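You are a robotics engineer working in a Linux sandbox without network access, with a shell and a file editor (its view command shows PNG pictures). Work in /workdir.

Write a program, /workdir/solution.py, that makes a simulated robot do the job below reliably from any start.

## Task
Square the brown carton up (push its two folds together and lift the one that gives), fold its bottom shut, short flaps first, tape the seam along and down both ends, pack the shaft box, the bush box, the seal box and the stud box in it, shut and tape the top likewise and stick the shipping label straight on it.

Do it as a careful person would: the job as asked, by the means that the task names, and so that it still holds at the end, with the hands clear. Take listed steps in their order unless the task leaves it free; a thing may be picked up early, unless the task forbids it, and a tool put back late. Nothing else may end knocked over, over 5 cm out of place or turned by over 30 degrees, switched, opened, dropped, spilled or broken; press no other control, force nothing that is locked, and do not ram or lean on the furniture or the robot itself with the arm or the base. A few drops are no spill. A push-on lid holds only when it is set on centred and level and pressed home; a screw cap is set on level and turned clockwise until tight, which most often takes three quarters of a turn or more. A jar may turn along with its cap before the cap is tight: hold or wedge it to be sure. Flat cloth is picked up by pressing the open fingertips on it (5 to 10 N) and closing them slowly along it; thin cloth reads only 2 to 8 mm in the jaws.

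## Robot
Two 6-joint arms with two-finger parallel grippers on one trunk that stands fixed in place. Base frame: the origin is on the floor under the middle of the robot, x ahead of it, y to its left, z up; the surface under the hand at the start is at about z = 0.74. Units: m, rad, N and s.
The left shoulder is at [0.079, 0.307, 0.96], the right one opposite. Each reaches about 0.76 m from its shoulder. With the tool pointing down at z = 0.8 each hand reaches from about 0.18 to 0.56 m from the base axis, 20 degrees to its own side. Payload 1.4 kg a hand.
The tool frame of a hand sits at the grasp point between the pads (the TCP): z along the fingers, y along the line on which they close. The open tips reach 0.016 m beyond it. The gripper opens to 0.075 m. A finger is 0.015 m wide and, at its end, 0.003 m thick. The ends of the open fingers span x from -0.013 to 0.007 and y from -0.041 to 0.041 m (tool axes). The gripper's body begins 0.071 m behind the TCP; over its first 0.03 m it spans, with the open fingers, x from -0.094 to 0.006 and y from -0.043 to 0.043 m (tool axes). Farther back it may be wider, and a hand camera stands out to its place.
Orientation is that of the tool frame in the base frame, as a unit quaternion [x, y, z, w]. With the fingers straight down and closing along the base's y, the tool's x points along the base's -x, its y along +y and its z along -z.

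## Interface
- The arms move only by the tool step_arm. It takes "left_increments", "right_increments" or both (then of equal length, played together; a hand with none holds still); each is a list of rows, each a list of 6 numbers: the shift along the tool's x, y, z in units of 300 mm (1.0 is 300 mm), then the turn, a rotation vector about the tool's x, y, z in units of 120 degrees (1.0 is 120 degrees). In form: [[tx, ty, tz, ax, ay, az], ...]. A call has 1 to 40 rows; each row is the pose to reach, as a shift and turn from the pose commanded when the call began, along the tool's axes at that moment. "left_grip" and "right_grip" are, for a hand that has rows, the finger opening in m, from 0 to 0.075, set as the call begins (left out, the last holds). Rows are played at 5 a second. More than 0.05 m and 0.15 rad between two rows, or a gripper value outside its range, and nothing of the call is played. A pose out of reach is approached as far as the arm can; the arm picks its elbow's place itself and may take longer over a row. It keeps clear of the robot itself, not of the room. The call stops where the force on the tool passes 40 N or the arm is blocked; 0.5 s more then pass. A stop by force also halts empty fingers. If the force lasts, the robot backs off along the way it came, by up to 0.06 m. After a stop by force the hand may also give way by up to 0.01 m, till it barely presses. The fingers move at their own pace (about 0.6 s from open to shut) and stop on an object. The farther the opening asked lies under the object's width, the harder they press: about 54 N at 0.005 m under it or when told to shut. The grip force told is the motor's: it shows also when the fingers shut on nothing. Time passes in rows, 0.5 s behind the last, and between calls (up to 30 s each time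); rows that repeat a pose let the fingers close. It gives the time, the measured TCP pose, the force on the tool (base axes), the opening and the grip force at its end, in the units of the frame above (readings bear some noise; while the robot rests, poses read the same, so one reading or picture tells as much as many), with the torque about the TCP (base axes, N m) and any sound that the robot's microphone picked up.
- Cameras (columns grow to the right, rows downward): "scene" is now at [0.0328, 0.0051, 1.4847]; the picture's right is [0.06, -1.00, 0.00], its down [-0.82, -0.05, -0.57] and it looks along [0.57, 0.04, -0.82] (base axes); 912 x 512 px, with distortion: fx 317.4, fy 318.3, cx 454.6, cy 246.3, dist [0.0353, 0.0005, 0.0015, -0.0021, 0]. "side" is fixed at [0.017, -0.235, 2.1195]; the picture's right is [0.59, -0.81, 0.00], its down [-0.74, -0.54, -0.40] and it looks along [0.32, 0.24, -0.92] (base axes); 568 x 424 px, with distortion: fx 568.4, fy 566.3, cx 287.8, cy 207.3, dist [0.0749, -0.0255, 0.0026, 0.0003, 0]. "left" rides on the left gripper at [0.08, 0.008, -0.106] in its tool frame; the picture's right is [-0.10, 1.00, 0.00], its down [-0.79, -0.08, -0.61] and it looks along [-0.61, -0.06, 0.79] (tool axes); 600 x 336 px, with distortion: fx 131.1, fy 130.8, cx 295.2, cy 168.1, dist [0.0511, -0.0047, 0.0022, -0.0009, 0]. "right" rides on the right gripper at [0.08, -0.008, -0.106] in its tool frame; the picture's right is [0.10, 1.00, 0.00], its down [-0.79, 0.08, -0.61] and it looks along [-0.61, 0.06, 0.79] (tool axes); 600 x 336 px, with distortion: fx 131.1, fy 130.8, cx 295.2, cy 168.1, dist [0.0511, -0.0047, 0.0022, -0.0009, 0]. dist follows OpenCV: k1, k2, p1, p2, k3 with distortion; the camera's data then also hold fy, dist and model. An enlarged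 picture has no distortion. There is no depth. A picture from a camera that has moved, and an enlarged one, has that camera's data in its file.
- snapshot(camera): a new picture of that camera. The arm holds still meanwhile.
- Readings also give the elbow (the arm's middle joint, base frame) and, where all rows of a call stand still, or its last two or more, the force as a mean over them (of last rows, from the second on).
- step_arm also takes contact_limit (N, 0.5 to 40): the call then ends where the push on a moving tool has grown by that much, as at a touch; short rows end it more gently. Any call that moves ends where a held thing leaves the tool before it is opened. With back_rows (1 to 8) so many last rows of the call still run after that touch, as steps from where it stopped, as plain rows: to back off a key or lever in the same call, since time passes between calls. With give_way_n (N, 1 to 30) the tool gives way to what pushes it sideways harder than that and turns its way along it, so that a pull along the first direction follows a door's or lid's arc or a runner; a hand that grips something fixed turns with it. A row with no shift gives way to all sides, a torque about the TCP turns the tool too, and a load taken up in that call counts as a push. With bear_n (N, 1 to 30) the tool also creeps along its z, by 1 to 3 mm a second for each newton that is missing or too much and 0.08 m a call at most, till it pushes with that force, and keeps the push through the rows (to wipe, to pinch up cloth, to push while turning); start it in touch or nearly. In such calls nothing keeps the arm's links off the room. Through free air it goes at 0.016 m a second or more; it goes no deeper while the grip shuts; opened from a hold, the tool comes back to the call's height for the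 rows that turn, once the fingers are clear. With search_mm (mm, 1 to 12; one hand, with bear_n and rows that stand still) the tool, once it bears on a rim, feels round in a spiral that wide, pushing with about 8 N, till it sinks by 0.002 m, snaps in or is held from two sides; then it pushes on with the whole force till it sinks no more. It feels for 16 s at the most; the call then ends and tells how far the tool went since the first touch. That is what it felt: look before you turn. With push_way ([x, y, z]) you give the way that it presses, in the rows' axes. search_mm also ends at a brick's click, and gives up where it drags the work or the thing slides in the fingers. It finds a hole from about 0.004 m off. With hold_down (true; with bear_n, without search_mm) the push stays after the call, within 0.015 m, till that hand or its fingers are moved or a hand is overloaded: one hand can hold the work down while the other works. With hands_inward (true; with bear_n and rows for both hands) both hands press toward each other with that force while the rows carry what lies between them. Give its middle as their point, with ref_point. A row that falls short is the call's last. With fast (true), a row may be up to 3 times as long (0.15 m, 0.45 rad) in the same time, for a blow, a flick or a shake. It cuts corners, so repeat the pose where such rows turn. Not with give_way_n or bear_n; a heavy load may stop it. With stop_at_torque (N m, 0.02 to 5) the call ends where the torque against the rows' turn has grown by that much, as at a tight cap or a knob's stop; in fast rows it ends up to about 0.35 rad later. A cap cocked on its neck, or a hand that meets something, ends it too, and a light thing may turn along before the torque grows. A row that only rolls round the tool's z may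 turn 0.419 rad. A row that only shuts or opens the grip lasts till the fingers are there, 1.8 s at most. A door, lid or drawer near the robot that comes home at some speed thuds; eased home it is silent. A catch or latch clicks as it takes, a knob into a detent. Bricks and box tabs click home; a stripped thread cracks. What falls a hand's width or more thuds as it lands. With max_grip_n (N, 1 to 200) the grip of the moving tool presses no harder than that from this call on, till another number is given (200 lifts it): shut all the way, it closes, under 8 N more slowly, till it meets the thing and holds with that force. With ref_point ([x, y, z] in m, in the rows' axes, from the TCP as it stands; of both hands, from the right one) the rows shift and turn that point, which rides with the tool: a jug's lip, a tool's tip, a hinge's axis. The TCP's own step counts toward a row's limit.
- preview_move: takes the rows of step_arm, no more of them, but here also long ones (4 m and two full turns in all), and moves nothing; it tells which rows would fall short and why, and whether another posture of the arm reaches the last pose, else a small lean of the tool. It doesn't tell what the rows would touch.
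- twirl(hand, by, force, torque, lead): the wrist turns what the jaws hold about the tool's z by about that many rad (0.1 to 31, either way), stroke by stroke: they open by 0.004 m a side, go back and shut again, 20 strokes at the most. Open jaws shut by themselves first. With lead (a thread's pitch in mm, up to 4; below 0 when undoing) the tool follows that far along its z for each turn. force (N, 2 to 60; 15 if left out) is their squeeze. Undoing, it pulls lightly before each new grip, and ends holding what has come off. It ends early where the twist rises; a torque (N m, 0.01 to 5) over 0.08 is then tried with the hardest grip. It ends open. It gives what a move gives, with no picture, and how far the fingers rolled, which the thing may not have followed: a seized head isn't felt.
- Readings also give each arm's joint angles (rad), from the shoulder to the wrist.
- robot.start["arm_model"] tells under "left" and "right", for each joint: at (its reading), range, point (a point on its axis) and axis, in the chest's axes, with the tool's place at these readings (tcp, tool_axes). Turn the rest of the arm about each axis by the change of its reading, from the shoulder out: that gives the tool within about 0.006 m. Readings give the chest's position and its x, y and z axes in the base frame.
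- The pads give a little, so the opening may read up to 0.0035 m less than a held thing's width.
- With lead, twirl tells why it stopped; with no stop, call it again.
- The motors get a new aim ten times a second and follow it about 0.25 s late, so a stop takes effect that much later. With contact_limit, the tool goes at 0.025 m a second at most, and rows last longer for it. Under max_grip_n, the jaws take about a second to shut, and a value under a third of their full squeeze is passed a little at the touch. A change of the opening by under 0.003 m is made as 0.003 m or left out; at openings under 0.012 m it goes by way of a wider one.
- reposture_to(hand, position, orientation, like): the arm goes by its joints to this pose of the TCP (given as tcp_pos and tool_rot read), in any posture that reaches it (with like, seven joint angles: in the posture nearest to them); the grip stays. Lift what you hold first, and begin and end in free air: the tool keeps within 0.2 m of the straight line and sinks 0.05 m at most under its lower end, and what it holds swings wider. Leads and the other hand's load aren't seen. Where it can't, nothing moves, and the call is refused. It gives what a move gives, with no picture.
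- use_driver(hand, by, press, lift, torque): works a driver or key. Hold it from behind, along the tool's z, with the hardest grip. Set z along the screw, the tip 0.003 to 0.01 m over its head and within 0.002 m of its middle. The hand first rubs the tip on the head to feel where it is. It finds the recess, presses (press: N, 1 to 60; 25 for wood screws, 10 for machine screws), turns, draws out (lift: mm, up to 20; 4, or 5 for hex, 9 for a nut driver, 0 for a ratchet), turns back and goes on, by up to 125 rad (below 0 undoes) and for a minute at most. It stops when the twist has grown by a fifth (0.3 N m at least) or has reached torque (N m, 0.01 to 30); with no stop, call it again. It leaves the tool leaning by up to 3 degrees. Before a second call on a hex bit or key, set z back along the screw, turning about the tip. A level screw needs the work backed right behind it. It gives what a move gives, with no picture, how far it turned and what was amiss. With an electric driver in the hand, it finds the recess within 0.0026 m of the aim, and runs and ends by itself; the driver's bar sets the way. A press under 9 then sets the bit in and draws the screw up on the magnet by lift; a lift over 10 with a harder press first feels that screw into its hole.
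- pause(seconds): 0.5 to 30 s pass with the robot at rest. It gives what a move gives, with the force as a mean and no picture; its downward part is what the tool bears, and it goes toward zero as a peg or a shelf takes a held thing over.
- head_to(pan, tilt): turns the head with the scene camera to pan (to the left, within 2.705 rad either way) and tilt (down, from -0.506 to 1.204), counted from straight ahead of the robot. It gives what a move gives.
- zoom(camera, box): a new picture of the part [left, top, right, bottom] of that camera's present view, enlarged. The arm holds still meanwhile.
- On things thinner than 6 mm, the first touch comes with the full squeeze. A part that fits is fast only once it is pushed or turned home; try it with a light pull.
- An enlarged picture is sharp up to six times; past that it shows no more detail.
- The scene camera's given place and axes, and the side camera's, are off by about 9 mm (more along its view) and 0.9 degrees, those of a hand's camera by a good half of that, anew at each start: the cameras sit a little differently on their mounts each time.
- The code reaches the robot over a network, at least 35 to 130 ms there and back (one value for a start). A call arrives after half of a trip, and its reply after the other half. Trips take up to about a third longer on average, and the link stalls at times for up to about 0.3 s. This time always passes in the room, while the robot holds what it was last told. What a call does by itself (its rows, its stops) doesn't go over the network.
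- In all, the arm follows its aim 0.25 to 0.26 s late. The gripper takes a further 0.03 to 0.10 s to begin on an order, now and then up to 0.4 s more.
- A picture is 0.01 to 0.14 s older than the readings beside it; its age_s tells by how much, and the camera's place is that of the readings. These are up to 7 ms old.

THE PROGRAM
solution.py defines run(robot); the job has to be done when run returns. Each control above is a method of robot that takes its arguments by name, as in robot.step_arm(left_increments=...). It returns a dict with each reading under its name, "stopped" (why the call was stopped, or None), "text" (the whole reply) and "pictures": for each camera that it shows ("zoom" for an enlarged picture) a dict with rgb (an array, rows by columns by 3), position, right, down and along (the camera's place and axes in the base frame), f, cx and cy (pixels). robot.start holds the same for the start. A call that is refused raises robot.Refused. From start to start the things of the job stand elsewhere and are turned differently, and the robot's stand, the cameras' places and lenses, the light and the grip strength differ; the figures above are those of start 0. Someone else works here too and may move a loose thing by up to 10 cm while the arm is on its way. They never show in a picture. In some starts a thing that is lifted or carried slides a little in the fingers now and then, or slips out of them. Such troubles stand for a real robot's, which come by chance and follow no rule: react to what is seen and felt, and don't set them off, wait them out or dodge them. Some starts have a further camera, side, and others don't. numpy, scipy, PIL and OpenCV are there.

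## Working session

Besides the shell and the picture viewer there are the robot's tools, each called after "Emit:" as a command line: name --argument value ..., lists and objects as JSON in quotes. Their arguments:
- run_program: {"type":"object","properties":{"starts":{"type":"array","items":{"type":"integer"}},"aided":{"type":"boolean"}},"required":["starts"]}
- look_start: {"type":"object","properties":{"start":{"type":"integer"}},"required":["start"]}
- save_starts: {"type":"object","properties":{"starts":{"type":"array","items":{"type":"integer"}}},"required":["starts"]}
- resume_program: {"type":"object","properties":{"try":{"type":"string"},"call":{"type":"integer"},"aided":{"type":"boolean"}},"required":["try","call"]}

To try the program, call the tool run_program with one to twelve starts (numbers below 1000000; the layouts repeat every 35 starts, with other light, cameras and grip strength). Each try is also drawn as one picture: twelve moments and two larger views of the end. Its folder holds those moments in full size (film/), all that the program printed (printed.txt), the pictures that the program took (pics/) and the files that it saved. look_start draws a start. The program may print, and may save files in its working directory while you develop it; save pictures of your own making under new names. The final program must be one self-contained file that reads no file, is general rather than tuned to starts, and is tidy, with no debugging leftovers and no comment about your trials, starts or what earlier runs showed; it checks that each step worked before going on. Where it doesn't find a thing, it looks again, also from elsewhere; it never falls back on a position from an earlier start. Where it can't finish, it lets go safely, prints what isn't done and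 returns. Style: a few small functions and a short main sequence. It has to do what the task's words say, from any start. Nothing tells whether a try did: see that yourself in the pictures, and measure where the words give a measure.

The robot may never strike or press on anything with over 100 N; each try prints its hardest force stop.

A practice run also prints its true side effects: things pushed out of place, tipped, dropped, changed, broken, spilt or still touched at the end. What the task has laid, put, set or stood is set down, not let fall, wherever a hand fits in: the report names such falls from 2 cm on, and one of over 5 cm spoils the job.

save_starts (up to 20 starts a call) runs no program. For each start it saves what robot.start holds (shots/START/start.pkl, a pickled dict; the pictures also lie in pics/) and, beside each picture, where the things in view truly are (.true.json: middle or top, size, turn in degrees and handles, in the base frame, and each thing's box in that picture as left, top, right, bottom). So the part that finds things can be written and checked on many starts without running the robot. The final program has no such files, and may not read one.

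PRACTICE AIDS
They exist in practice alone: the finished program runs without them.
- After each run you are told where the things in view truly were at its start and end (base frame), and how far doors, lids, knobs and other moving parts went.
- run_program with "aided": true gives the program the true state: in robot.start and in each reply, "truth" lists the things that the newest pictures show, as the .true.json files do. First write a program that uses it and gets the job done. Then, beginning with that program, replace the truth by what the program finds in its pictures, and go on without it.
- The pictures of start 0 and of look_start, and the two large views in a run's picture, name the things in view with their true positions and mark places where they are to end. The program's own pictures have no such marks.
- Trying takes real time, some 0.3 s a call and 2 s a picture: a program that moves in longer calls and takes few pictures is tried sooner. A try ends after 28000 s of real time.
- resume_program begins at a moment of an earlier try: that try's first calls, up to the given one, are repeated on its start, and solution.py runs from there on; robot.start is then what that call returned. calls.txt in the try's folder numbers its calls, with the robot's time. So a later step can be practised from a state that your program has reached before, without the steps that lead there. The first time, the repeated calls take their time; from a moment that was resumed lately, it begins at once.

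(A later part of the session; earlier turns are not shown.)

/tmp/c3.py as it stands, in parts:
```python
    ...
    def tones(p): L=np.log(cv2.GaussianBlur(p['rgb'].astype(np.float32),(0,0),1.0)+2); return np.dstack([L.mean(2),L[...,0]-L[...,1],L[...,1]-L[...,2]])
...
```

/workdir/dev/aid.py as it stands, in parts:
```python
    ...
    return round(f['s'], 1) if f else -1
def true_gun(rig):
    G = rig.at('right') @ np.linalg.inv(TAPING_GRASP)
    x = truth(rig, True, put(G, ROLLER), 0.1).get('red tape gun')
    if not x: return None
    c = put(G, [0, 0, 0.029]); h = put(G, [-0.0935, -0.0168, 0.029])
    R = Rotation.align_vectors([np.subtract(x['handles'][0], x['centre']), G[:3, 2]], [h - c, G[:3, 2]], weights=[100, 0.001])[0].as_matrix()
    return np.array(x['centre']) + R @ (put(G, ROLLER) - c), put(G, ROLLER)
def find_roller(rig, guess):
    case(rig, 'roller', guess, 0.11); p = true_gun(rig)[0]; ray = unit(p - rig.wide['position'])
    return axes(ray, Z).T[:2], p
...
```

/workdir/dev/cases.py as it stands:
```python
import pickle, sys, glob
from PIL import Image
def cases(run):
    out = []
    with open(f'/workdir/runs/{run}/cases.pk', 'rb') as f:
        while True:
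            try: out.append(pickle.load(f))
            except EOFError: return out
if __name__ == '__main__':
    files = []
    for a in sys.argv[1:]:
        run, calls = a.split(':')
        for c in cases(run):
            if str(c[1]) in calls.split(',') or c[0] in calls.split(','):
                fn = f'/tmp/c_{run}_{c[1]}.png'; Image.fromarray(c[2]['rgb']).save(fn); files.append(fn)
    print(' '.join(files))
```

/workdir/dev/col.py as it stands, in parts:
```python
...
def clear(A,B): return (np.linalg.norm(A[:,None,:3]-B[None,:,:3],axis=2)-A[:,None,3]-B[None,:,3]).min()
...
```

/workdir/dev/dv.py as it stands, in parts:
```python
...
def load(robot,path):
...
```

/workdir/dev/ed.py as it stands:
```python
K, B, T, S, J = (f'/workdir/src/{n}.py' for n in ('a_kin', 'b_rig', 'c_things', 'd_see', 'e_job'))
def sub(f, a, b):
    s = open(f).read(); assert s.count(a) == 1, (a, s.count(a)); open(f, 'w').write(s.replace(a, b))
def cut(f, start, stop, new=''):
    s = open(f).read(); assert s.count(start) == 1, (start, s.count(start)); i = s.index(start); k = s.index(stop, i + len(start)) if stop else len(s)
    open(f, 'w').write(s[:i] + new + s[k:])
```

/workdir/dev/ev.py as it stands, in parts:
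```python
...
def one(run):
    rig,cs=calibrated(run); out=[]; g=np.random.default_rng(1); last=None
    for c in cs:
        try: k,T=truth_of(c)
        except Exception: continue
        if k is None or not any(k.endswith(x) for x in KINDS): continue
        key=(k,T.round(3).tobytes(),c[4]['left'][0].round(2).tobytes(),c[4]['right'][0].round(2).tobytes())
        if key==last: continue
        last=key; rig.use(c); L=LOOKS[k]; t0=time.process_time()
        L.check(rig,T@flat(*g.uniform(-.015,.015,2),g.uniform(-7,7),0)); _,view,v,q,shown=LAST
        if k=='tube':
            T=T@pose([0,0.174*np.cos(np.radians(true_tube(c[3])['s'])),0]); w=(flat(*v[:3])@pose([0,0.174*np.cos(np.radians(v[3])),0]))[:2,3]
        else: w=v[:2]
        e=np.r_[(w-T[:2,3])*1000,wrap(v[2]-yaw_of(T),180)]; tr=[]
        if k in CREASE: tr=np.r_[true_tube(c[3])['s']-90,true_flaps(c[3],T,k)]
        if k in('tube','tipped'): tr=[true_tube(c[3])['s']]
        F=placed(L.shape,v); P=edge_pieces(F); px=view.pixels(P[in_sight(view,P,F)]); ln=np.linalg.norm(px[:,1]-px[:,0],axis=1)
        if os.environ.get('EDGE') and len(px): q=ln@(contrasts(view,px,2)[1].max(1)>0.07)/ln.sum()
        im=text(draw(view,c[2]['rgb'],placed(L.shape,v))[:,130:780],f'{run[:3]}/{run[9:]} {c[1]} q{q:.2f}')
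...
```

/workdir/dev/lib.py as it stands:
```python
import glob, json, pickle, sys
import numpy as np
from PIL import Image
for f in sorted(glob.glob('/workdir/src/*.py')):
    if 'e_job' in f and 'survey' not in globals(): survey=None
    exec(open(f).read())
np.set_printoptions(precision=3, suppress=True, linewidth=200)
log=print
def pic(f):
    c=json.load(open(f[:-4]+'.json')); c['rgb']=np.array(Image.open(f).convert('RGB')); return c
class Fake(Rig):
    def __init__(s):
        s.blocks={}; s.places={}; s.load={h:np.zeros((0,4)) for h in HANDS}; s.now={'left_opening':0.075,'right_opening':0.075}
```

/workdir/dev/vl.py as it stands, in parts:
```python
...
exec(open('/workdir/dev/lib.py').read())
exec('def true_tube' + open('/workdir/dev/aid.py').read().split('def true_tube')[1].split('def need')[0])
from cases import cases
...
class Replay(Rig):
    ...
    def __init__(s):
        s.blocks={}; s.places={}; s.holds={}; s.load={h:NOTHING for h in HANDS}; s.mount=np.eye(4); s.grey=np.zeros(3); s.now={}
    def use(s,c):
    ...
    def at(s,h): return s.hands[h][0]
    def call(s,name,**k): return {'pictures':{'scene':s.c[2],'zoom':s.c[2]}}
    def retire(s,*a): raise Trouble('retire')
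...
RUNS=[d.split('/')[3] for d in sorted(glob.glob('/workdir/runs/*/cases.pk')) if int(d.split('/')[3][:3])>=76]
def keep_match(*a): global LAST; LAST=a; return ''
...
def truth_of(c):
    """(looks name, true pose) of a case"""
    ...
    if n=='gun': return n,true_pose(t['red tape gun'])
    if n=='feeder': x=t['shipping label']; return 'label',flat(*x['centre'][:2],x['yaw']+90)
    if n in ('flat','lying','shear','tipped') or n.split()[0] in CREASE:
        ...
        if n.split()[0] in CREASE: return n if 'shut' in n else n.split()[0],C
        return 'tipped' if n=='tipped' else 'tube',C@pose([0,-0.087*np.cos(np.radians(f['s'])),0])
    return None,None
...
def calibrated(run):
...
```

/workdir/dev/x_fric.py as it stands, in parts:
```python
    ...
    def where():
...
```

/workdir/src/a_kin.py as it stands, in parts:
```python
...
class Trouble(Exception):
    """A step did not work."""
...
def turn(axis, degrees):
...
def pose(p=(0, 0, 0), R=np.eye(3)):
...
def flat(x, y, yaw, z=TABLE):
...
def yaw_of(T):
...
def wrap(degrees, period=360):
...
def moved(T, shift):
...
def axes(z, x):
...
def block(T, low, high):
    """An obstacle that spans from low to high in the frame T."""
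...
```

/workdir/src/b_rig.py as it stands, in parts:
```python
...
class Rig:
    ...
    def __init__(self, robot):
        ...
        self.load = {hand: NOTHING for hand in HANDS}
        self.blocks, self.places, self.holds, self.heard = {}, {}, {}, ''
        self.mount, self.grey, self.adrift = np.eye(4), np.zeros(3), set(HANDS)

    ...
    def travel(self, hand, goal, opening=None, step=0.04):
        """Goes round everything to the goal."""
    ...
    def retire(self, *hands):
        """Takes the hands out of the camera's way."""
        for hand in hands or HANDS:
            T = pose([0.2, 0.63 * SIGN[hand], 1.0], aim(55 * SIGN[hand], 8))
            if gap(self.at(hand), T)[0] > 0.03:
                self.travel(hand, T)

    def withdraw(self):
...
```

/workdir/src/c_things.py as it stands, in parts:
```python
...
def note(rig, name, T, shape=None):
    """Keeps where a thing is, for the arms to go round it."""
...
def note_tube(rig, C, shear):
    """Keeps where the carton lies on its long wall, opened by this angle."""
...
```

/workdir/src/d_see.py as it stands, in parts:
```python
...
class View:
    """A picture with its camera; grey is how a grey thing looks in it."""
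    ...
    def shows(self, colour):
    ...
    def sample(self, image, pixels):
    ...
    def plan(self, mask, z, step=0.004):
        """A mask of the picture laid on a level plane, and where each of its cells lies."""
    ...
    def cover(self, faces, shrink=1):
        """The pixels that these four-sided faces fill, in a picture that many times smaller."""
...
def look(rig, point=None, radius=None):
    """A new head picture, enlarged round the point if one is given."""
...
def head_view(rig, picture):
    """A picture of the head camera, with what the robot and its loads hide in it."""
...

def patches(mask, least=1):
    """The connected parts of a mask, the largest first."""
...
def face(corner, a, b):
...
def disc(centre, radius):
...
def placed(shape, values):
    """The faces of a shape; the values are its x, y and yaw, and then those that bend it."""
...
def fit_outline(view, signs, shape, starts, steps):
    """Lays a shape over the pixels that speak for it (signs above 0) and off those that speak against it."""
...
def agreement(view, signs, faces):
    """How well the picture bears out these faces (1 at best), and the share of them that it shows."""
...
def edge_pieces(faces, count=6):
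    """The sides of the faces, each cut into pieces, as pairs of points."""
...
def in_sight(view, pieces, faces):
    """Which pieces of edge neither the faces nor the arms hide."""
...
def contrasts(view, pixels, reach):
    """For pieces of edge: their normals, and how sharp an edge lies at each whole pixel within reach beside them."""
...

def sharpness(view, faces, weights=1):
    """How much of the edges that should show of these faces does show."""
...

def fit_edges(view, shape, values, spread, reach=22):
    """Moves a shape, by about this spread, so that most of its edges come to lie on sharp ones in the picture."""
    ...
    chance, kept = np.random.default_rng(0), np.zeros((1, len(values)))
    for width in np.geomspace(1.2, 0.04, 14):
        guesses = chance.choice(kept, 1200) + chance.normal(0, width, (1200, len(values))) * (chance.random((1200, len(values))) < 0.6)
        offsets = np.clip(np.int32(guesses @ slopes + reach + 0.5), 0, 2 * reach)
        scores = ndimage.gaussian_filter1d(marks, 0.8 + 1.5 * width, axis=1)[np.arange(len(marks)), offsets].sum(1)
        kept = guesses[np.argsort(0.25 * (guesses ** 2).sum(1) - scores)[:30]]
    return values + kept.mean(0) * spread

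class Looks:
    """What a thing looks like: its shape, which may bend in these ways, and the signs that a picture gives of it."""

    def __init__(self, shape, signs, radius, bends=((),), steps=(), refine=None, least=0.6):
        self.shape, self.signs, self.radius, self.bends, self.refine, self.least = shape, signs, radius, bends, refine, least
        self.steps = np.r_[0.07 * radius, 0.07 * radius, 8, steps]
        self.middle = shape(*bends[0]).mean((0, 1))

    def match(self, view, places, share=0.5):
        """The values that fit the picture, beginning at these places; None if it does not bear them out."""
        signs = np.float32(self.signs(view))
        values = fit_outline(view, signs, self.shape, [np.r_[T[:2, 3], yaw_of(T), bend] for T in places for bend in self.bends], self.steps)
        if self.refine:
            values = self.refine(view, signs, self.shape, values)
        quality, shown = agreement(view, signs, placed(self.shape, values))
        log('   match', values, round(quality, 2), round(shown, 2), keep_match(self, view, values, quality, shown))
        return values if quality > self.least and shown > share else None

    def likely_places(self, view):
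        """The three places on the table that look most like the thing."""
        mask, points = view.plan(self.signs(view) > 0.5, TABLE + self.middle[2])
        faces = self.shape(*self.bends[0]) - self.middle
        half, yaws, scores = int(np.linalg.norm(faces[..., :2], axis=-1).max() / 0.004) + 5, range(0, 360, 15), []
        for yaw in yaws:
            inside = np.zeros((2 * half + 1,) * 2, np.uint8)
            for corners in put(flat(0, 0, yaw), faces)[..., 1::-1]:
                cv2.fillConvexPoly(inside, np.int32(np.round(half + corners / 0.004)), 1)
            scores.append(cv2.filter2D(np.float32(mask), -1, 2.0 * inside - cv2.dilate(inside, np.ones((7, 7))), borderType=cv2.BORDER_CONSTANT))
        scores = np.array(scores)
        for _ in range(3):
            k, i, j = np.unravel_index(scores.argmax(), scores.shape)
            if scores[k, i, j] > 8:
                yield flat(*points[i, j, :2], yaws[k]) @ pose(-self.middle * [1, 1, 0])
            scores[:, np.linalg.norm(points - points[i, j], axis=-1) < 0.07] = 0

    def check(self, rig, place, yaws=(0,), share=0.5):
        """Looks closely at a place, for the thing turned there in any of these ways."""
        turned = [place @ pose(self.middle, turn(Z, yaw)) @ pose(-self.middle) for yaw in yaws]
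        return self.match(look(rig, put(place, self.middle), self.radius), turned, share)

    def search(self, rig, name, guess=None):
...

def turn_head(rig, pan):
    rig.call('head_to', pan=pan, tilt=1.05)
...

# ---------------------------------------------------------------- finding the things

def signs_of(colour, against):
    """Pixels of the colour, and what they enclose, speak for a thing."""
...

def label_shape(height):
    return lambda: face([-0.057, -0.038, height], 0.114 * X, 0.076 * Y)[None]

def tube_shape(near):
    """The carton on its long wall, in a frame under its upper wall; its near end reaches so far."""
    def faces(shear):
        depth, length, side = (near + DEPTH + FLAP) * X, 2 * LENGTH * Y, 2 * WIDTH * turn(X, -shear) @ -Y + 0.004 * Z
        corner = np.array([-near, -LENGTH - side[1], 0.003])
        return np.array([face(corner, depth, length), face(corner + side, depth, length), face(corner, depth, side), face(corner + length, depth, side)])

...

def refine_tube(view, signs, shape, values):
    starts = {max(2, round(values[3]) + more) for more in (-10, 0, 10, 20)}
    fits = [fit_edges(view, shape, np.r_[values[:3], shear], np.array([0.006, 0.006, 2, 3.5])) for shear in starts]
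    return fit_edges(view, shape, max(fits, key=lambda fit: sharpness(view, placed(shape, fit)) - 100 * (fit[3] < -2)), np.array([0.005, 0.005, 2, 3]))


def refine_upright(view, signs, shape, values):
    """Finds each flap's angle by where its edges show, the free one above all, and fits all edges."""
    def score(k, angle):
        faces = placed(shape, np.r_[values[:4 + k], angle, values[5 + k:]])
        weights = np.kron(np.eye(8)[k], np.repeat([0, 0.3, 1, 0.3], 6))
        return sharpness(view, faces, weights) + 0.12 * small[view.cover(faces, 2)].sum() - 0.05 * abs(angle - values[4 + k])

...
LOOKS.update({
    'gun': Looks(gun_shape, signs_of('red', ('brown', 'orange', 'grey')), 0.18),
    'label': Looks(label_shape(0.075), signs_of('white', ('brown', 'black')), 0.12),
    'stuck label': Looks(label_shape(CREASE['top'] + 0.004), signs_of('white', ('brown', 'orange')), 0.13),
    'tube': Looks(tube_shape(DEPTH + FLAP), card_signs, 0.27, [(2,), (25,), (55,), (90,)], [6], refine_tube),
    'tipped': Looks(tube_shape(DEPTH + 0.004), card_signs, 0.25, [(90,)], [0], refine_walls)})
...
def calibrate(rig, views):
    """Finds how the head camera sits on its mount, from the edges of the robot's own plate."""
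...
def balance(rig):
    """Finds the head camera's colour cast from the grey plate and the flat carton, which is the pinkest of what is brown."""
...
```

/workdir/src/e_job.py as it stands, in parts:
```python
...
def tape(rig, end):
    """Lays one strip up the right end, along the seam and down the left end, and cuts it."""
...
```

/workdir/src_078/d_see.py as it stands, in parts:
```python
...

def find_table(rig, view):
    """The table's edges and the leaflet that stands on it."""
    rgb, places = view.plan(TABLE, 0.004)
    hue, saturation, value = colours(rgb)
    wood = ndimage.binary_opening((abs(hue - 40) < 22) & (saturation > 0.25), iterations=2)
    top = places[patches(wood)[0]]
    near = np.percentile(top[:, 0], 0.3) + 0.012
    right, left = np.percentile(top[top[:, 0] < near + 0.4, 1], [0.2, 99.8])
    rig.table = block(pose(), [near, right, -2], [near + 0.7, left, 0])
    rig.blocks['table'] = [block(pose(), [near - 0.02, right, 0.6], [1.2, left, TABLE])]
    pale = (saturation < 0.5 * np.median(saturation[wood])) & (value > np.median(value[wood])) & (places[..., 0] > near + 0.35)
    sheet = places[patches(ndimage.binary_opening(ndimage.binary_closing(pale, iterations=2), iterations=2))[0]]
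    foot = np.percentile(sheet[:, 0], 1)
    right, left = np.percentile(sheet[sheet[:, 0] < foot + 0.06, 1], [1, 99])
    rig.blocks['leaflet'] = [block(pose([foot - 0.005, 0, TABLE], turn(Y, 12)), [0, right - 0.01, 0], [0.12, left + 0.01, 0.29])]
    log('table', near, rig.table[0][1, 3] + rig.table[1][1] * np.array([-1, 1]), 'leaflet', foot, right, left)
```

View /workdir/v/a.png

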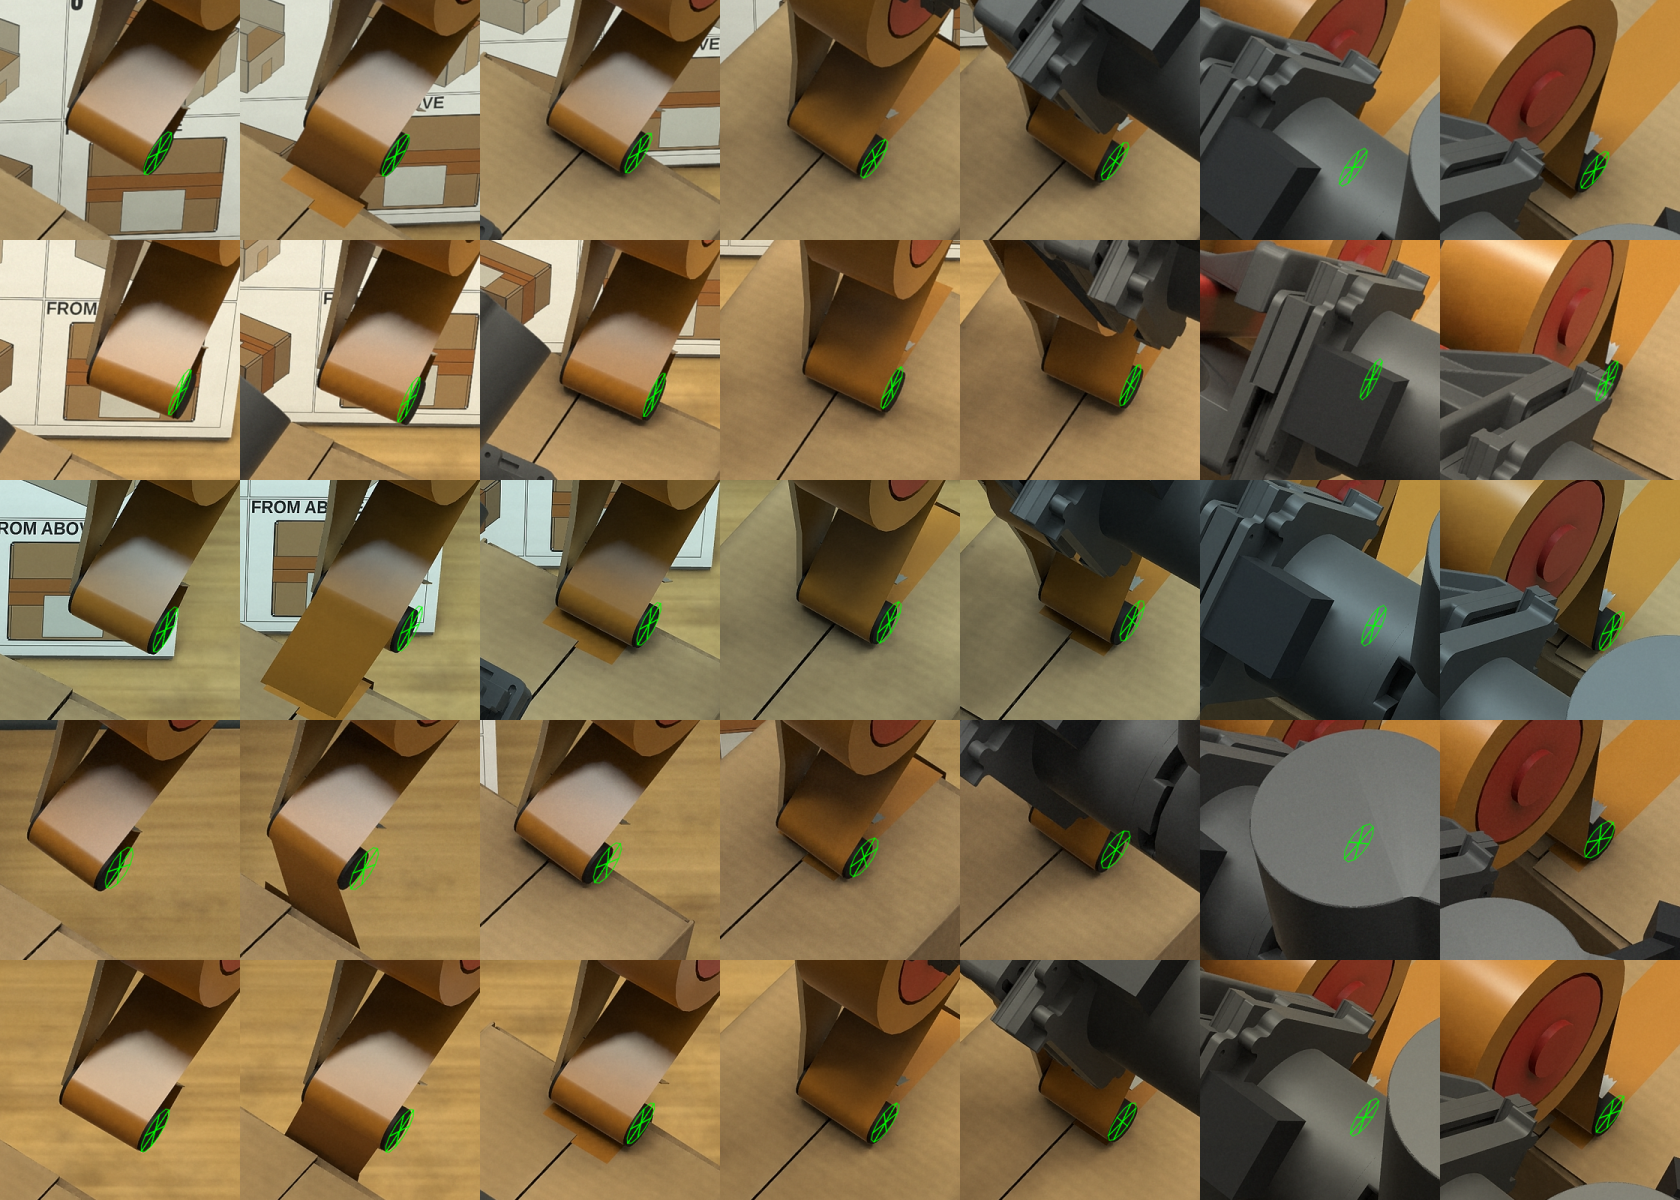

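```bash
cd /workdir && cat > /tmp/v1.py <<'EOF'
exec(open('/workdir/dev/vl.py').read())
L=pickle.load(open('dev/layouts.pk','rb')); T=pickle.load(open('dev/tables.pk','rb'))
print({k for s in L for k in L[s]} if isinstance(L,dict) else {k for s in L for k in s})
for s in range(0,35):
    p=[v for k,v in L[s].items() if 'pen' in k or 'marker' in k]
    print(s, np.round(T[s],2) if s in T else '', [(np.round(x['centre'],2).tolist(),x.get('yaw')) for x in p])
import collections
for r in sorted(glob.glob('runs/*/cases.pk')):
    if int(r[5:8])<76: print(r, collections.Counter(c[0] for c in cases(r.split('/')[1])))
EOF
python3 /tmp/v1.py | cut -c1-330; grep -h -i -B3 -A8 "slip\|left the tool" runs/078_start21/o.txt runs/078_start34/o.txt | cut -c1-200 | head -60
```

```text
{'brown carton inside', 'seal box', 'brown carton left wall', 'shaft box', 'stud box', 'brown carton back wall', 'brown carton back top flap', 'brown carton left bottom flap', 'label feeder', 'brown carton front bottom flap', 'brown carton left top flap', 'brown carton right wall', 'shipping label', 'brown carton', 'brown carton
0 [ 0.25 -0.54  0.75  0.71 -0.01  0.42] []
1 [ 0.32 -0.72  0.57  0.78 -0.18  0.24] []
2 [ 0.27 -0.68  0.61  0.73 -0.15  0.27] []
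3 [ 0.27 -0.66  0.63  0.73 -0.12  0.3 ] []
4 [ 0.2  -0.69  0.6   0.66 -0.15  0.27] []
5 [ 0.26 -0.62  0.67  0.72 -0.09  0.33] []
6 [ 0.22 -0.57  0.72  0.68 -0.04  0.38] []
7 [ 0.27 -0.7   0.59  0.73 -0.16  0.26] []
8 [ 0.2  -0.58  0.71  0.66 -0.04  0.38] []
9 [ 0.23 -0.69  0.6   0.69 -0.16  0.26] []
10 [ 0.31 -0.66  0.63  0.77 -0.13  0.29] []
11 [ 0.22 -0.68  0.61  0.68 -0.15  0.27] []
12 [ 0.18 -0.58  0.71  0.57  0.    0.43] []
13 [ 0.31 -0.54  0.75  0.77 -0.01  0.42] []
14 [ 0.22 -0.62  0.67  0.68 -0.09  0.33] []
15 [ 0.22 -0.63  0.66  0.68 -0.1   0.32] []
16 [ 0.21 -0.74  0.55  0.67 -0.21  0.21] []
17 [ 0.29 -0.64  0.65  0.75 -0.1   0.32] []
18 [ 0.19 -0.64  0.65  0.65 -0.1   0.32] []
19 [ 0.2  -0.66  0.63  0.66 -0.13  0.29] []
20 [ 0.26 -0.64  0.65  0.72 -0.1   0.32] []
21 [ 0.36 -0.69  0.6   0.82 -0.16  0.26] []
22 [ 0.22 -0.69  0.6   0.68 -0.15  0.27] []
23 [ 0.26 -0.56  0.73  0.72 -0.02  0.4 ] []
24 [ 0.21 -0.62  0.67  0.67 -0.08  0.34] []
25 [ 0.18 -0.67  0.62  0.64 -0.13  0.29] []
26 [ 0.23 -0.68  0.61  0.69 -0.14  0.28] []
27 [ 0.26 -0.58  0.71  0.72 -0.04  0.38] []
28 [ 0.21 -0.58  0.71  0.67 -0.04  0.38] []
29 [ 0.26 -0.7   0.59  0.72 -0.16  0.26] []
30 [ 0.3  -0.58  0.71  0.76 -0.04  0.38] []
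31 [ 0.23 -0.68  0.61  0.69 -0.14  0.28] []
32 [ 0.2  -0.57  0.71  0.66 -0.08  0.34] []
33 [ 0.21 -0.71  0.58  0.67 -0.18  0.24] []
34 [ 0.22 -0.54  0.75  0.68 -0.01  0.42] []
runs/068_start1/cases.pk Counter({'gun': 3, 'flat': 3})
runs/068_start11/cases.pk Counter({'flat': 4, 'gun': 3})
runs/068_start15/cases.pk Counter({'flat': 4, 'gun': 3})
runs/068_start3/cases.pk Counter({'gun': 1, 'flat': 1})
runs/068_start32/cases.pk Counter({'gun': 1, 'flat': 1})
runs/068_start9/cases.pk Counter({'gun': 1, 'flat': 1})
runs/069_start1/cases.pk Counter({'flat': 4, 'gun': 3, 'bottom open': 2, 'lying': 1})
runs/069_start11/cases.pk Counter({'flat': 4, 'gun': 3, 'bottom open': 2, 'lying': 1})
runs/069_start12/cases.pk Counter({'gun': 1, 'flat': 1})
runs/069_start15/cases.pk Counter({'flat': 4, 'gun': 3})
runs/069_start3/cases.pk Counter({'gun': 3, 'flat': 1})
runs/069_start32/cases.pk Counter({'gun': 1, 'flat': 1})
runs/070_start14/cases.pk Counter({'flat': 7, 'gun': 3})
runs/070_start15/cases.pk Counter({'flat': 8, 'gun': 5})
runs/070_start19/cases.pk Counter({'flat': 7, 'gun': 3})
runs/070_start3/cases.pk Counter({'gun': 4, 'flat': 3, 'bottom open': 3, 'lying': 1, 'bottom ajar': 1, 'bottom shut': 1, 'roller': 1})
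runs/070_start32/cases.pk Counter({'gun': 1, 'flat': 1})
runs/071_start1/cases.pk Counter({'gun': 3, 'flat': 2})
runs/071_start14/cases.pk Counter({'flat': 9, 'bottom open': 5, 'gun': 4, 'lying': 1, 'bottom ajar': 1, 'bottom shut': 1, 'roller': 1})
runs/071_start15/cases.pk Counter({'flat': 9, 'gun': 3, 'lying': 1})
runs/071_start19/cases.pk Counter({'flat': 9, 'gun': 4, 'bottom open': 4, 'bottom shut': 3, 'lying': 2, 'bottom ajar': 1, 'roller': 1})
runs/071_start3/cases.pk Counter({'flat': 9, 'gun': 4, 'bottom open': 3, 'lying': 1, 'bottom ajar': 1, 'bottom shut': 1, 'roller': 1})
runs/072_start1/cases.pk Counter({'gun': 3, 'flat': 3})
runs/072_start14/cases.pk Counter({'gun': 4, 'flat': 4, 'roller': 4, 'bottom open': 3, 'bottom shut': 2, 'lying': 1, 'bottom ajar': 1, 'taped': 1})
runs/072_start19/cases.pk Counter({'top open': 25, 'roller': 8, 'gun': 5, 'bottom shut': 5, 'top shut': 5, 'flat': 4, 'bottom open': 4, 'lying': 2, 'taped': 2, 'bottom ajar': 1, 'top ajar': 1})
runs/072_start25/cases.pk Counter({'flat': 7, 'gun': 3})
runs/072_start3/cases.pk Counter({'gun': 4, 'flat': 4, 'roller': 4, 'bottom open': 3, 'bottom shut': 2, 'lying': 1, 'bottom ajar': 1, 'taped': 1})
runs/073_start1/cases.pk Counter({'snap': 14, 'gun': 3, 'flat': 3})
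runs/073_start10/cases.pk Counter({'flat': 6, 'gun': 3})
runs/073_start14/cases.pk Counter({'snap': 14, 'bottom open': 7, 'flat': 4, 'gun': 3, 'lying': 1})
runs/073_start15/cases.pk Counter({'snap': 16, 'bottom open': 6, 'gun': 4, 'flat': 4, 'lying': 1, 'bottom ajar': 1, 'bottom shut': 1})
runs/073_start19/cases.pk Counter({'snap': 10, 'bottom open': 5, 'gun': 4, 'flat': 4, 'lying': 1, 'bottom ajar': 1, 'bottom shut': 1})
runs/073_start2/cases.pk Counter({'snap': 10, 'bottom open': 6, 'gun': 4, 'flat': 4, 'lying': 1, 'bottom ajar': 1, 'bottom shut': 1})
runs/073_start25/cases.pk Counter({'snap': 17, 'bottom open': 7, 'flat': 4, 'gun': 3, 'lying': 1})
runs/073_start3/cases.pk Counter({'snap': 10, 'bottom open': 5, 'gun': 4, 'flat': 4, 'lying': 1, 'bottom ajar': 1, 'bottom shut': 1})
```

```bash
cd /workdir && cat > /tmp/e1.py <<'EOF'
exec(open('/workdir/dev/ed.py').read())
sub(S, '''def patches(mask''', '''def hand_view(rig, hand):
    """A new picture of a hand's camera, whose colour cast is told by the wood and the card in it."""
    picture = rig.call('snapshot', camera=hand)['pictures'][hand]
    view = View(picture)
    view = View(picture, grey=(np.median(view.tones[view.shows('brown')], 0) - [0, 0.27, 0.48]) * [0, 1, 1] if view.shows('brown').any() else 0 * Z)
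    view.hidden = (view.shows('grey') | view.shows('black')) & ~view.shows('white')
    return view


def patches(mask''')
cut(S, 'def sharpness', 'def fit_edges', '''def edge_marks(view, faces, weights=1):
    """The weighted lengths of the pieces of edge that should show of these faces, and how sharp each of them is."""
    pieces = edge_pieces(faces)
    weights = in_sight(view, pieces, faces) * weights
    pixels = view.pixels(pieces[weights > 0])
    sharp = contrasts(view, pixels, 2)[1].max(1) if len(pixels) else np.zeros(0)
    return weights[weights > 0] * np.linalg.norm(pixels[:, 1] - pixels[:, 0], axis=1), sharp


def sharpness(view, faces, weights=1):
    lengths, sharp = edge_marks(view, faces, weights)
    return lengths @ (sharp / (sharp + 0.2) - 0.3)


''')
sub(S, "np.geomspace(1.2, 0.04, 14):\n        guesses = chance.choice(kept, 1200) + chance.normal(0, width, (1200, len(values))) * (chance.random((1200, len(values))) < 0.6)", "np.geomspace(1.2, 0.04, 12):\n        guesses = chance.choice(kept, 600) + chance.normal(0, width, (600, len(values))) * (chance.random((600, len(values))) < 0.6)")
sub(S, "- scores)[:30]]", "- scores)[:20]]")
cut(S, 'class Looks', 'def turn_head', '''class Looks:
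    """What a thing looks like: its shape, which may bend in these ways, and the signs that a picture gives of it."""

    def __init__(self, shape, signs, radius, bends=((),), steps=(), refine=None, least=0.6, period=180):
        self.shape, self.signs, self.radius, self.bends, self.refine = shape, signs, radius, bends, refine
        self.steps, self.least, self.period = np.r_[0.07 * radius, 0.07 * radius, 8, steps], least, period
        self.middle = shape(*bends[0]).mean((0, 1))

    def match(self, view, place, share=0.75, yaws=(0,)):
        """Where near this place the thing is and how it is bent, if the picture shows that share of it and bears it out."""
        view.eye[2, 3] += TABLE - place[2, 3]
        signs = np.float32(self.signs(view))
        turned = [place @ pose(self.middle, turn(Z, yaw)) @ pose(-self.middle) for yaw in yaws]
        values = fit_outline(view, signs, self.shape, [np.r_[T[:2, 3], yaw_of(T), bend] for T in turned for bend in self.bends], self.steps)
        if self.refine:
            values = self.refine(view, signs, self.shape, values)
        quality, shown = agreement(view, signs, placed(self.shape, values))
        if self.refine:
            lengths, sharp = edge_marks(view, placed(self.shape, values))
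            quality = 0.3 * quality + 0.7 * lengths @ (sharp > 0.07) / (lengths.sum() + 1)
        log('   match', values, round(quality, 2), round(shown, 2), keep_match(self, view, values, quality, shown))
        return (flat(*values[:3], place[2, 3]), values[3:]) if quality > self.least and shown > share else None

    def check(self, rig, place, *options):
        return self.match(look(rig, put(place, self.middle), self.radius), place, *options)

    def likely_places(self, view, about, z):
        """The three places at this height that look most like the thing, turned about like this yaw."""
        mask, points = view.plan(self.signs(view) > 0.5, z + self.middle[2])
        faces = self.shape(*self.bends[0]) - self.middle
        half, scores = int(np.linalg.norm(faces[..., :2], axis=-1).max() / 0.004) + 5, []
        yaws = about + np.arange(-self.period / 2, self.period / 2, 15)
        for yaw in yaws:
            inside = np.zeros((2 * half + 1,) * 2, np.uint8)
            for corners in put(flat(0, 0, yaw), faces)[..., 1::-1]:
                cv2.fillConvexPoly(inside, np.int32(np.round(half + corners / 0.004)), 1)
            scores.append(cv2.filter2D(np.float32(mask), -1, 2.0 * inside - cv2.dilate(inside, np.ones((7, 7))), borderType=cv2.BORDER_CONSTANT))
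        scores = np.array(scores)
        for _ in range(3):
            k, i, j = np.unravel_index(scores.argmax(), scores.shape)
            if scores[k, i, j] > 8:
                yield flat(*points[i, j, :2], yaws[k], z) @ pose(-self.middle * [1, 1, 0])
            scores[:, np.linalg.norm(points - points[i, j], axis=-1) < 0.07] = 0

    def sightings(self, rig, guess, z):
        """Looks where the thing should be, then again with the arms aside, then all over the table, then with the head turned."""
        about = 0 if guess is None else yaw_of(guess)
        if guess is not None:
            yield self.check(rig, guess)
            for hand in sorted(HANDS, key=lambda hand: gap(rig.at(hand), guess)[0]):
                if rig.retire(hand):
                    yield self.check(rig, guess)
        for pan in (0, 0.3, -0.3):
            view = turn_head(rig, pan)
            for height in sorted({z, z if guess is None else guess[2, 3]}, reverse=True):
                for place in self.likely_places(view, about, height):
                    yield self.check(rig, place, 0.5, range(-60, 61, 20))

    def search(self, rig, name, guess=None, z=TABLE):
        found = next(filter(None, self.sightings(rig, guess, z)), None)
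        if rig.pan:
            turn_head(rig, 0)
        if found is None:
            raise Trouble(f'the {name} is not to be seen as it should be')
        return found


''')
cut(S, 'def turn_head', '# ---------------------------------------------------------------- finding', '''def turn_head(rig, pan, tilt=1.05):
    rig.pan = pan
    rig.call('head_to', pan=pan, tilt=tilt)
    return look(rig)


''')
cut(S, 'def label_shape', 'def tube_shape', '''def label_shape():
    return face([-0.057, -0.038, 0], 0.114 * X, 0.076 * Y)[None]


''')
sub(S, '''    """The carton on its long wall, in a frame under its upper wall; its near end reaches so far."""
    def faces(shear):
        depth, length, side = (near + DEPTH + FLAP) * X, 2 * LENGTH * Y, 2 * WIDTH * turn(X, -shear) @ -Y + 0.004 * Z
        corner = np.array([-near, -LENGTH - side[1], 0.003])
''', '''    """The carton on its long wall; its near end reaches so far."""
    def faces(shear):
        corner, depth, length = np.array([-near, -LENGTH, 0.003]), (near + DEPTH + FLAP) * X, 2 * LENGTH * Y
        side = 2 * WIDTH * turn(X, -shear) @ -Y + 0.004 * Z
''')
cut(S, 'def refine_tube', 'def refine_upright', '''def refine_tube(view, signs, shape, values):
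    """Tries other shears that leave the upper wall in place, since the outline tells little of the shear."""
    def sheared(shear):
        shift = 2 * WIDTH * (np.cos(np.radians(shear)) - np.cos(np.radians(values[3]))) * turn(Z, values[2]) @ Y
        return fit_edges(view, shape, np.r_[values[:3] + shift, shear], spread)

    spread = np.array([0.006, 0.006, 2, 3.5])
    fits = map(sheared, {max(2, round(values[3]) + more) for more in range(-21, 29, 7)})
    return fit_edges(view, shape, max(fits, key=lambda fit: sharpness(view, placed(shape, fit)) - 100 * (fit[3] < -2)), spread)


''')
cut(S, "    'gun': Looks(gun_shape", "    'tube': Looks", '''    'gun': Looks(gun_shape, signs_of('red', ('brown', 'orange', 'grey')), 0.18, period=360),
    'label': Looks(label_shape, signs_of('white', ('brown', 'orange', 'black')), 0.125),
''')
s=open(S).read()
s+='''

def find_table(rig, view):
    """The table's edges, the leaflet that stands on it and the pale things that lie beside the leaflet."""
    wood, points = view.plan(view.shows('brown'), TABLE)
    top = points[patches(ndimage.binary_opening(wood, iterations=2))[0]]
    edge = np.percentile(top[:, 0], 0.3) + 0.012
    right, left = np.percentile(top[top[:, 0] < edge + 0.4, 1], [0.2, 99.8])
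    rig.table = block(pose(), [edge, right, -2], [edge + 0.7, left, 0])
    rig.blocks['table'] = [block(pose(), [edge - 0.02, right, 0.6], [1.2, left, TABLE])]
    pale = view.plan(view.shows('white') & ~view.hidden, TABLE)[0] & (points[..., 0] > edge + 0.35) & (abs(2 * points[..., 1] - right - left) < left - right)
    rig.blocks['leaflet'] = []
    for k, patch in enumerate(patches(ndimage.binary_closing(pale, iterations=2), 15)):
        foot = np.percentile(points[patch, 0], 1)
        low, high = np.percentile(points[patch & (points[..., 0] < foot + 0.06), 1], [1, 99]) + [-0.01, 0.01]
        if k == 0:
            rig.blocks['leaflet'].append(block(pose([foot - 0.005, 0, TABLE], turn(Y, 12)), [0, low, 0], [0.12, high, 0.29]))
        elif patch.sum() < 300 and foot > edge + 0.36 and patch[points[..., 0] < edge + 0.58].any():
            rig.blocks['leaflet'].append(block(pose(), [foot - 0.01, low, TABLE], [foot + 0.1, high, TABLE + 0.012]))
        log('pale', k, patch.sum(), round(foot, 3), round(low, 3), round(high, 3))
    log('table', round(edge, 3), round(right, 3), round(left, 3))


def find(rig, name):
    """Where the gun or a box lies."""
    return note(rig, name, LOOKS[name].search(rig, name, rig.places.get(name))[0])


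def has_moved(rig, hand, name):
    """Whether the camera of the hand that is about to take a thing misses it at a place where it had not missed it before."""
    place, before = rig.places[name], rig.missed.get(name)
    found = LOOKS[name].match(hand_view(rig, hand), place, 0.1)
    if found and gap(found[0], place)[0] < 0.028 or before is not None and gap(before, place)[0] < 0.012:
        return False
    rig.missed[name] = place
    return True


def find_label(rig):
    """Where the label lies on its feeder; its free end is the one toward the robot."""
    F = rig.places['label'] = LOOKS['label'].search(rig, 'label', rig.places.get('label'), TABLE + 0.075)[0]
    note(rig, 'feeder', moved(F, 0.026 * F[:3, 0] - 0.075 * Z))
    return F


def find_tube(rig):
    """Where the carton lies on its long wall, and how far it is opened."""
    C, (shear,) = LOOKS['tube'].search(rig, 'carton', rig.places.get('carton'))
    return note_tube(rig, C, shear)


def find_carton(rig, shape):
    """Where the squared carton is, which must be in this shape; how its flaps stand is kept too."""
    C, bends = LOOKS[re.sub(' (open|ajar)', '', shape)].search(rig, 'carton', rig.places['carton'])
    rig.flaps = dict(zip(('left', 'right', 'far', 'near'), bends[1:]))
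    return note(rig, 'carton', C, shape)


def find_held_carton(rig, end):
    """Where the carton is while the left hand holds it shut; None if it does not look shut."""
    found = LOOKS[end + ' shut'].check(rig, rig.places['carton'], 0.3)
    return found and note(rig, 'carton', found[0], end + ' shut')


def find_roller(rig, guess):
    """Two ways across the line of sight to the middle of the gun's roller, and a point on that line; None if its black end is hidden."""
    R, view = (rig.at('right') @ np.linalg.inv(TAPING_GRASP))[:3, :3], look(rig, guess, 0.11)
    end = view.cover(put(pose(guess, R), np.vstack([disc(up * Z, 0.012) for up in (0.0245, 0.027)])))
    ring = ndimage.binary_dilation(end, iterations=9) & ~ndimage.binary_dilation(end, iterations=3)
    box = ndimage.find_objects(np.uint8(ring))[0]

    def share(mask, where):
        return cv2.matchTemplate(np.float32(mask), np.float32(where[box]) / where.sum(), cv2.TM_CCORR)

    black = view.shows('black')
    scores = (share(black, end) - share(black, ring)) * (share(view.shows('brown') | view.shows('orange'), ring) > 0.3)
    shifts = np.stack(np.meshgrid(np.arange(scores.shape[1]) - box[1].start, np.arange(scores.shape[0]) - box[0].start), -1)
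    shifts = shifts / view.focus * ((guess - view.eye[:3, 3]) @ view.eye[:3, 2])
    scores = cv2.GaussianBlur(scores, (0, 0), 1.5) * (np.linalg.norm(shifts, axis=-1) < 0.032)
    point = guess + view.eye[:3, :2] @ shifts[np.unravel_index(scores.argmax(), scores.shape)]
    log('   roller', scores.max().round(2), ((point - guess) * 1000).round())
    return (axes(point - view.eye[:3, 3], Z).T[:2], point) if scores.max() > 0.62 else None


def taped_share(rig, C, end):
    """The share of the seam that is seen to be under tape."""
    view = look(rig, put(C, CREASE[end] * Z), 0.17)
    pixels = view.pixels(put(C, [[[x, y, CREASE[end] + 0.003] for x in (-0.004, 0.004)] for y in np.linspace(-0.11, 0.11, 40)]))
    return (view.sample(view.shows('orange'), pixels) > 0.5).all(1).sum() / ((view.sample(view.hidden, pixels) < 0.5).all(1).sum() + 0.1)


def is_packed(rig, C, name):
    """Whether the left hand's camera, or else the head's, sees the box inside the carton."""
    def sees(view):
        inner = view.cover(put(C, face([-0.075, -0.11, BOXES[name][2]], 0.15 * X, 0.22 * Y))[None])
        inner &= view.cover(put(C, face([-WIDTH, -LENGTH, CREASE['top'] + FLAP], 2 * WIDTH * X, 2 * LENGTH * Y))[None])
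        return (inner & view.shows(BOX_COLOURS[name])).sum() > 25

    return sees(hand_view(rig, 'left')) or sees(look(rig, put(C, 0.05 * Z), 0.2))


def find_laid_label(rig, P):
    """Where the label lies on the carton, about at the place P."""
    found = LOOKS['label'].check(rig, P, 0.4)
    if found is None:
        raise Trouble('the label is not on the carton')
    return found[0]


def survey(rig):
    """Takes the arms aside and finds everything."""
    rig.blocks['table'] = [block(pose(), [0.15, -1, 0.6], [1.2, 1, TABLE + 0.08])]
    rig.retire()
    turn_head(rig, 0, 1.2)
    steep = rig.wide
    turn_head(rig, 0)
    balance(rig)
    calibrate(rig, [head_view(rig, steep), head_view(rig, rig.wide)])
    find_table(rig, head_view(rig, rig.wide))
    find_tube(rig)
    find_label(rig)
    for name in ('gun', *BOXES):
        find(rig, name)
    rig.places['gun home'] = rig.places['gun']
'''
open(S,'w').write(s)
sub(B, '''        """Takes the hands out of the camera's way."""
        for hand in hands or HANDS:
            T = pose([0.2, 0.63 * SIGN[hand], 1.0], aim(55 * SIGN[hand], 8))
            if gap(self.at(hand), T)[0] > 0.03:
                self.travel(hand, T)
''','''        """Takes the hands out of the camera's way; False if they were there already."""
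        away = {hand: pose([0.2, 0.63 * SIGN[hand], 1.0], aim(55 * SIGN[hand], 8)) for hand in hands or HANDS}
        away = {hand: T for hand, T in away.items() if gap(self.at(hand), T)[0] > 0.03}
        for hand, T in away.items():
            self.travel(hand, T)
        return bool(away)
''')
sub(B, "self.blocks, self.places, self.holds, self.heard = {}, {}, {}, ''\n        self.mount, self.grey, self.adrift = np.eye(4), np.zeros(3), set(HANDS)", "self.blocks, self.places, self.holds, self.missed, self.heard = {}, {}, {}, {}, ''\n        self.mount, self.grey, self.pan, self.adrift = np.eye(4), np.zeros(3), 0, set(HANDS)")
s=open('/workdir/dev/vl.py').read().replace("C@pose([0,-0.087*np.cos(np.radians(f['s'])),0])","C@pose([0,0.087*np.cos(np.radians(f['s'])),0])").replace("flat(*x['centre'][:2],x['yaw']+90)","flat(*x['centre'][:2],x['yaw']+90,0.815)").replace("s.now={}","s.now={}; s.pan=0; s.missed={}"); open('/workdir/dev/vl.py','w').write(s)
s=open('/workdir/dev/ev.py').read(); i=s.index("        if k=='tube':\n"); k=s.index("        e=np.r_[(w-"); s=s[:i]+"        w=v[:2]\n"+s[k:]; open('/workdir/dev/ev.py','w').write(s)
EOF
python3 /tmp/e1.py; cat > /tmp/v1.py <<'EOF'
exec(open('/workdir/dev/vl.py').read())
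exec('def true_gun' + open('/workdir/dev/aid.py').read().split('def true_gun')[1].split('def find_roller')[0])
TB=pickle.load(open('dev/tables.pk','rb')); out=[]
log=lambda *a: out.append(a)
for run in RUNS:
    rig,cs=calibrated(run); out.clear(); v=head_view(rig,rig.wide); find_table(rig,v); print(run,np.round(TB[int(run[9:])],3),[tuple(map(float,a[1:])) for a in out[::-1]])
    seen=cs[-1][3]; first=[c for c in cs if c[0]=='stud box'][:1]
    if first:
        t=first[0][3]; line=''
        for n in (*BOXES,'gun','feeder','flat'):
            try: k,T=truth_of((n,0,0,t))
            except Exception: continue
            L=LOOKS[k]; P=list(L.likely_places(v,0,T[2,3])); d=[np.linalg.norm(put(p,L.middle)-put(T,L.middle)) for p in P]
            i=int(np.argmin(d)) if d else -1
            line+=f' {n[:4]}:{i}/{len(P)}' + (f' {1000*d[i]:.0f}mm {wrap(yaw_of(P[i])-yaw_of(T),L.period):.0f}' if d else '')
        print('    ',line)
    line=''
    for c in cs:
        if c[0]!='roller': continue
        rig.use(c); truth=lambda *a: c[3]; p,g=true_gun(rig); out.clear(); r=find_roller(rig,g); line+=f' {out[0][1]:.2f}'+(str((r[0]@(r[1]-p)*1000).round()) if r else '')
    if line: print('    roller',line)
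EOF
python3 /tmp/v1.py
```

```text
076_start0 [ 0.252 -0.54   0.75   0.712 -0.005  0.415] [(0.272, -0.538, 0.758), (3.0, 26.0, 0.76, 0.176, 0.224), (2.0, 81.0, 0.883, -0.404, -0.308), (1.0, 227.0, 0.724, 0.466, 0.55), (0.0, 7980.0, 0.684, -0.04, 0.416)]
      shaf:0/1 38mm -3 bush:0/1 15mm -7 seal:0/1 17mm 2 stud:1/3 593mm 80 gun:0/3 4mm 1 feed:0/3 4mm -1 flat:0/3 1mm 8
076_start1 [ 0.32  -0.72   0.57   0.78  -0.185  0.235] [(0.32, -0.738, 0.558), (3.0, 78.0, 0.928, -0.608, -0.511), (2.0, 109.0, 0.672, 0.248, 0.312), (1.0, 133.0, 0.732, 0.117, 0.192), (0.0, 4447.0, 0.804, -0.204, 0.244)]
      shaf:0/3 21mm 13 bush:0/1 13mm -34 seal:0/1 18mm 78 stud:1/3 9mm 0 gun:0/3 2mm -7 feed:0/3 2mm 1 flat:0/3 4mm 2
076_start10 [ 0.308 -0.664  0.626  0.768 -0.129  0.291] [(0.324, -0.634, 0.654), (4.0, 18.0, 0.888, 0.052, 0.096), (3.0, 84.0, 0.924, -0.508, -0.408), (2.0, 126.0, 0.752, 0.288, 0.367), (1.0, 222.0, 0.74, 0.394, 0.452), (0.0, 4541.0, 0.808, -0.16, 0.284)]
      shaf:0/3 29mm -26 bush:0/3 17mm 2 seal:0/3 15mm 6 stud:0/3 728mm -9 gun:0/3 3mm -2 feed:0/3 1mm 0 flat:0/3 3mm 0
076_start13 [ 0.308 -0.54   0.75   0.768 -0.005  0.415] [(0.324, -0.538, 0.75), (4.0, 22.0, 0.848, 0.136, 0.183), (3.0, 35.0, 0.676, -0.431, -0.365), (2.0, 82.0, 0.932, -0.408, -0.308), (1.0, 196.0, 0.676, 0.5, 0.596), (0.0, 5041.0, 0.776, -0.08, 0.368)]
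      shaf:0/3 28mm -5 bush:0/2 15mm 8 seal:0/1 16mm -79 stud:0/3 14mm -6 gun:0/3 10mm 4 feed:0/3 4mm 7 flat:0/3 9mm -3
076_start14 [ 0.216 -0.624  0.666  0.676 -0.089  0.331] [(0.224, -0.586, 0.702), (3.0, 26.0, 0.748, 0.192, 0.239), (2.0, 82.0, 0.828, -0.46, -0.36), (1.0, 207.0, 0.576, 0.376, 0.436), (0.0, 8093.0, 0.676, -0.024, 0.428)]
      shaf:0/3 23mm -9 bush:0/1 13mm 7 seal:0/1 29mm 69 stud:2/3 565mm 59 gun:0/3 8mm 6 feed:0/3 1mm -9 flat:0/3 7mm -3
076_start19 [ 0.2   -0.664  0.626  0.66  -0.129  0.291] [(0.224, -0.686, 0.61), (4.0, 82.0, 0.832, -0.56, -0.46), (3.0, 143.0, 0.58, 0.364, 0.44), (2.0, 216.0, 0.612, 0.204, 0.264), (1.0, 220.0, 0.576, -0.556, -0.452), (0.0, 8730.0, 0.648, -0.288, 0.164)]
      shaf:0/2 17mm 13 bush:0/1 5mm -21 seal:0/1 4mm 7 stud:2/3 703mm -68 gun:0/3 2mm -5 feed:0/3 1mm 0 flat:0/3 8mm 8Traceback (most recent call last):
  File "/tmp/v1.py", line 20, in <module>
    rig.use(c); truth=lambda *a: c[3]; p,g=true_gun(rig); out.clear(); r=find_roller(rig,g); line+=f' {out[0][1]:.2f}'+(str((r[0]@(r[1]-p)*1000).round()) if r else '')
                                                                         ~~~~~~~~~~~^^^^^^^
  File "<string>", line 545, in find_roller
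  File "<string>", line 542, in share
cv2.error: OpenCV(4.12.0) /io/opencv/modules/imgproc/src/templmatch.cpp:1168: error: (-215:Assertion failed) (depth == CV_8U || depth == CV_32F) && type == _templ.type() && _img.dims() <= 2 in function 'matchTemplate'
```

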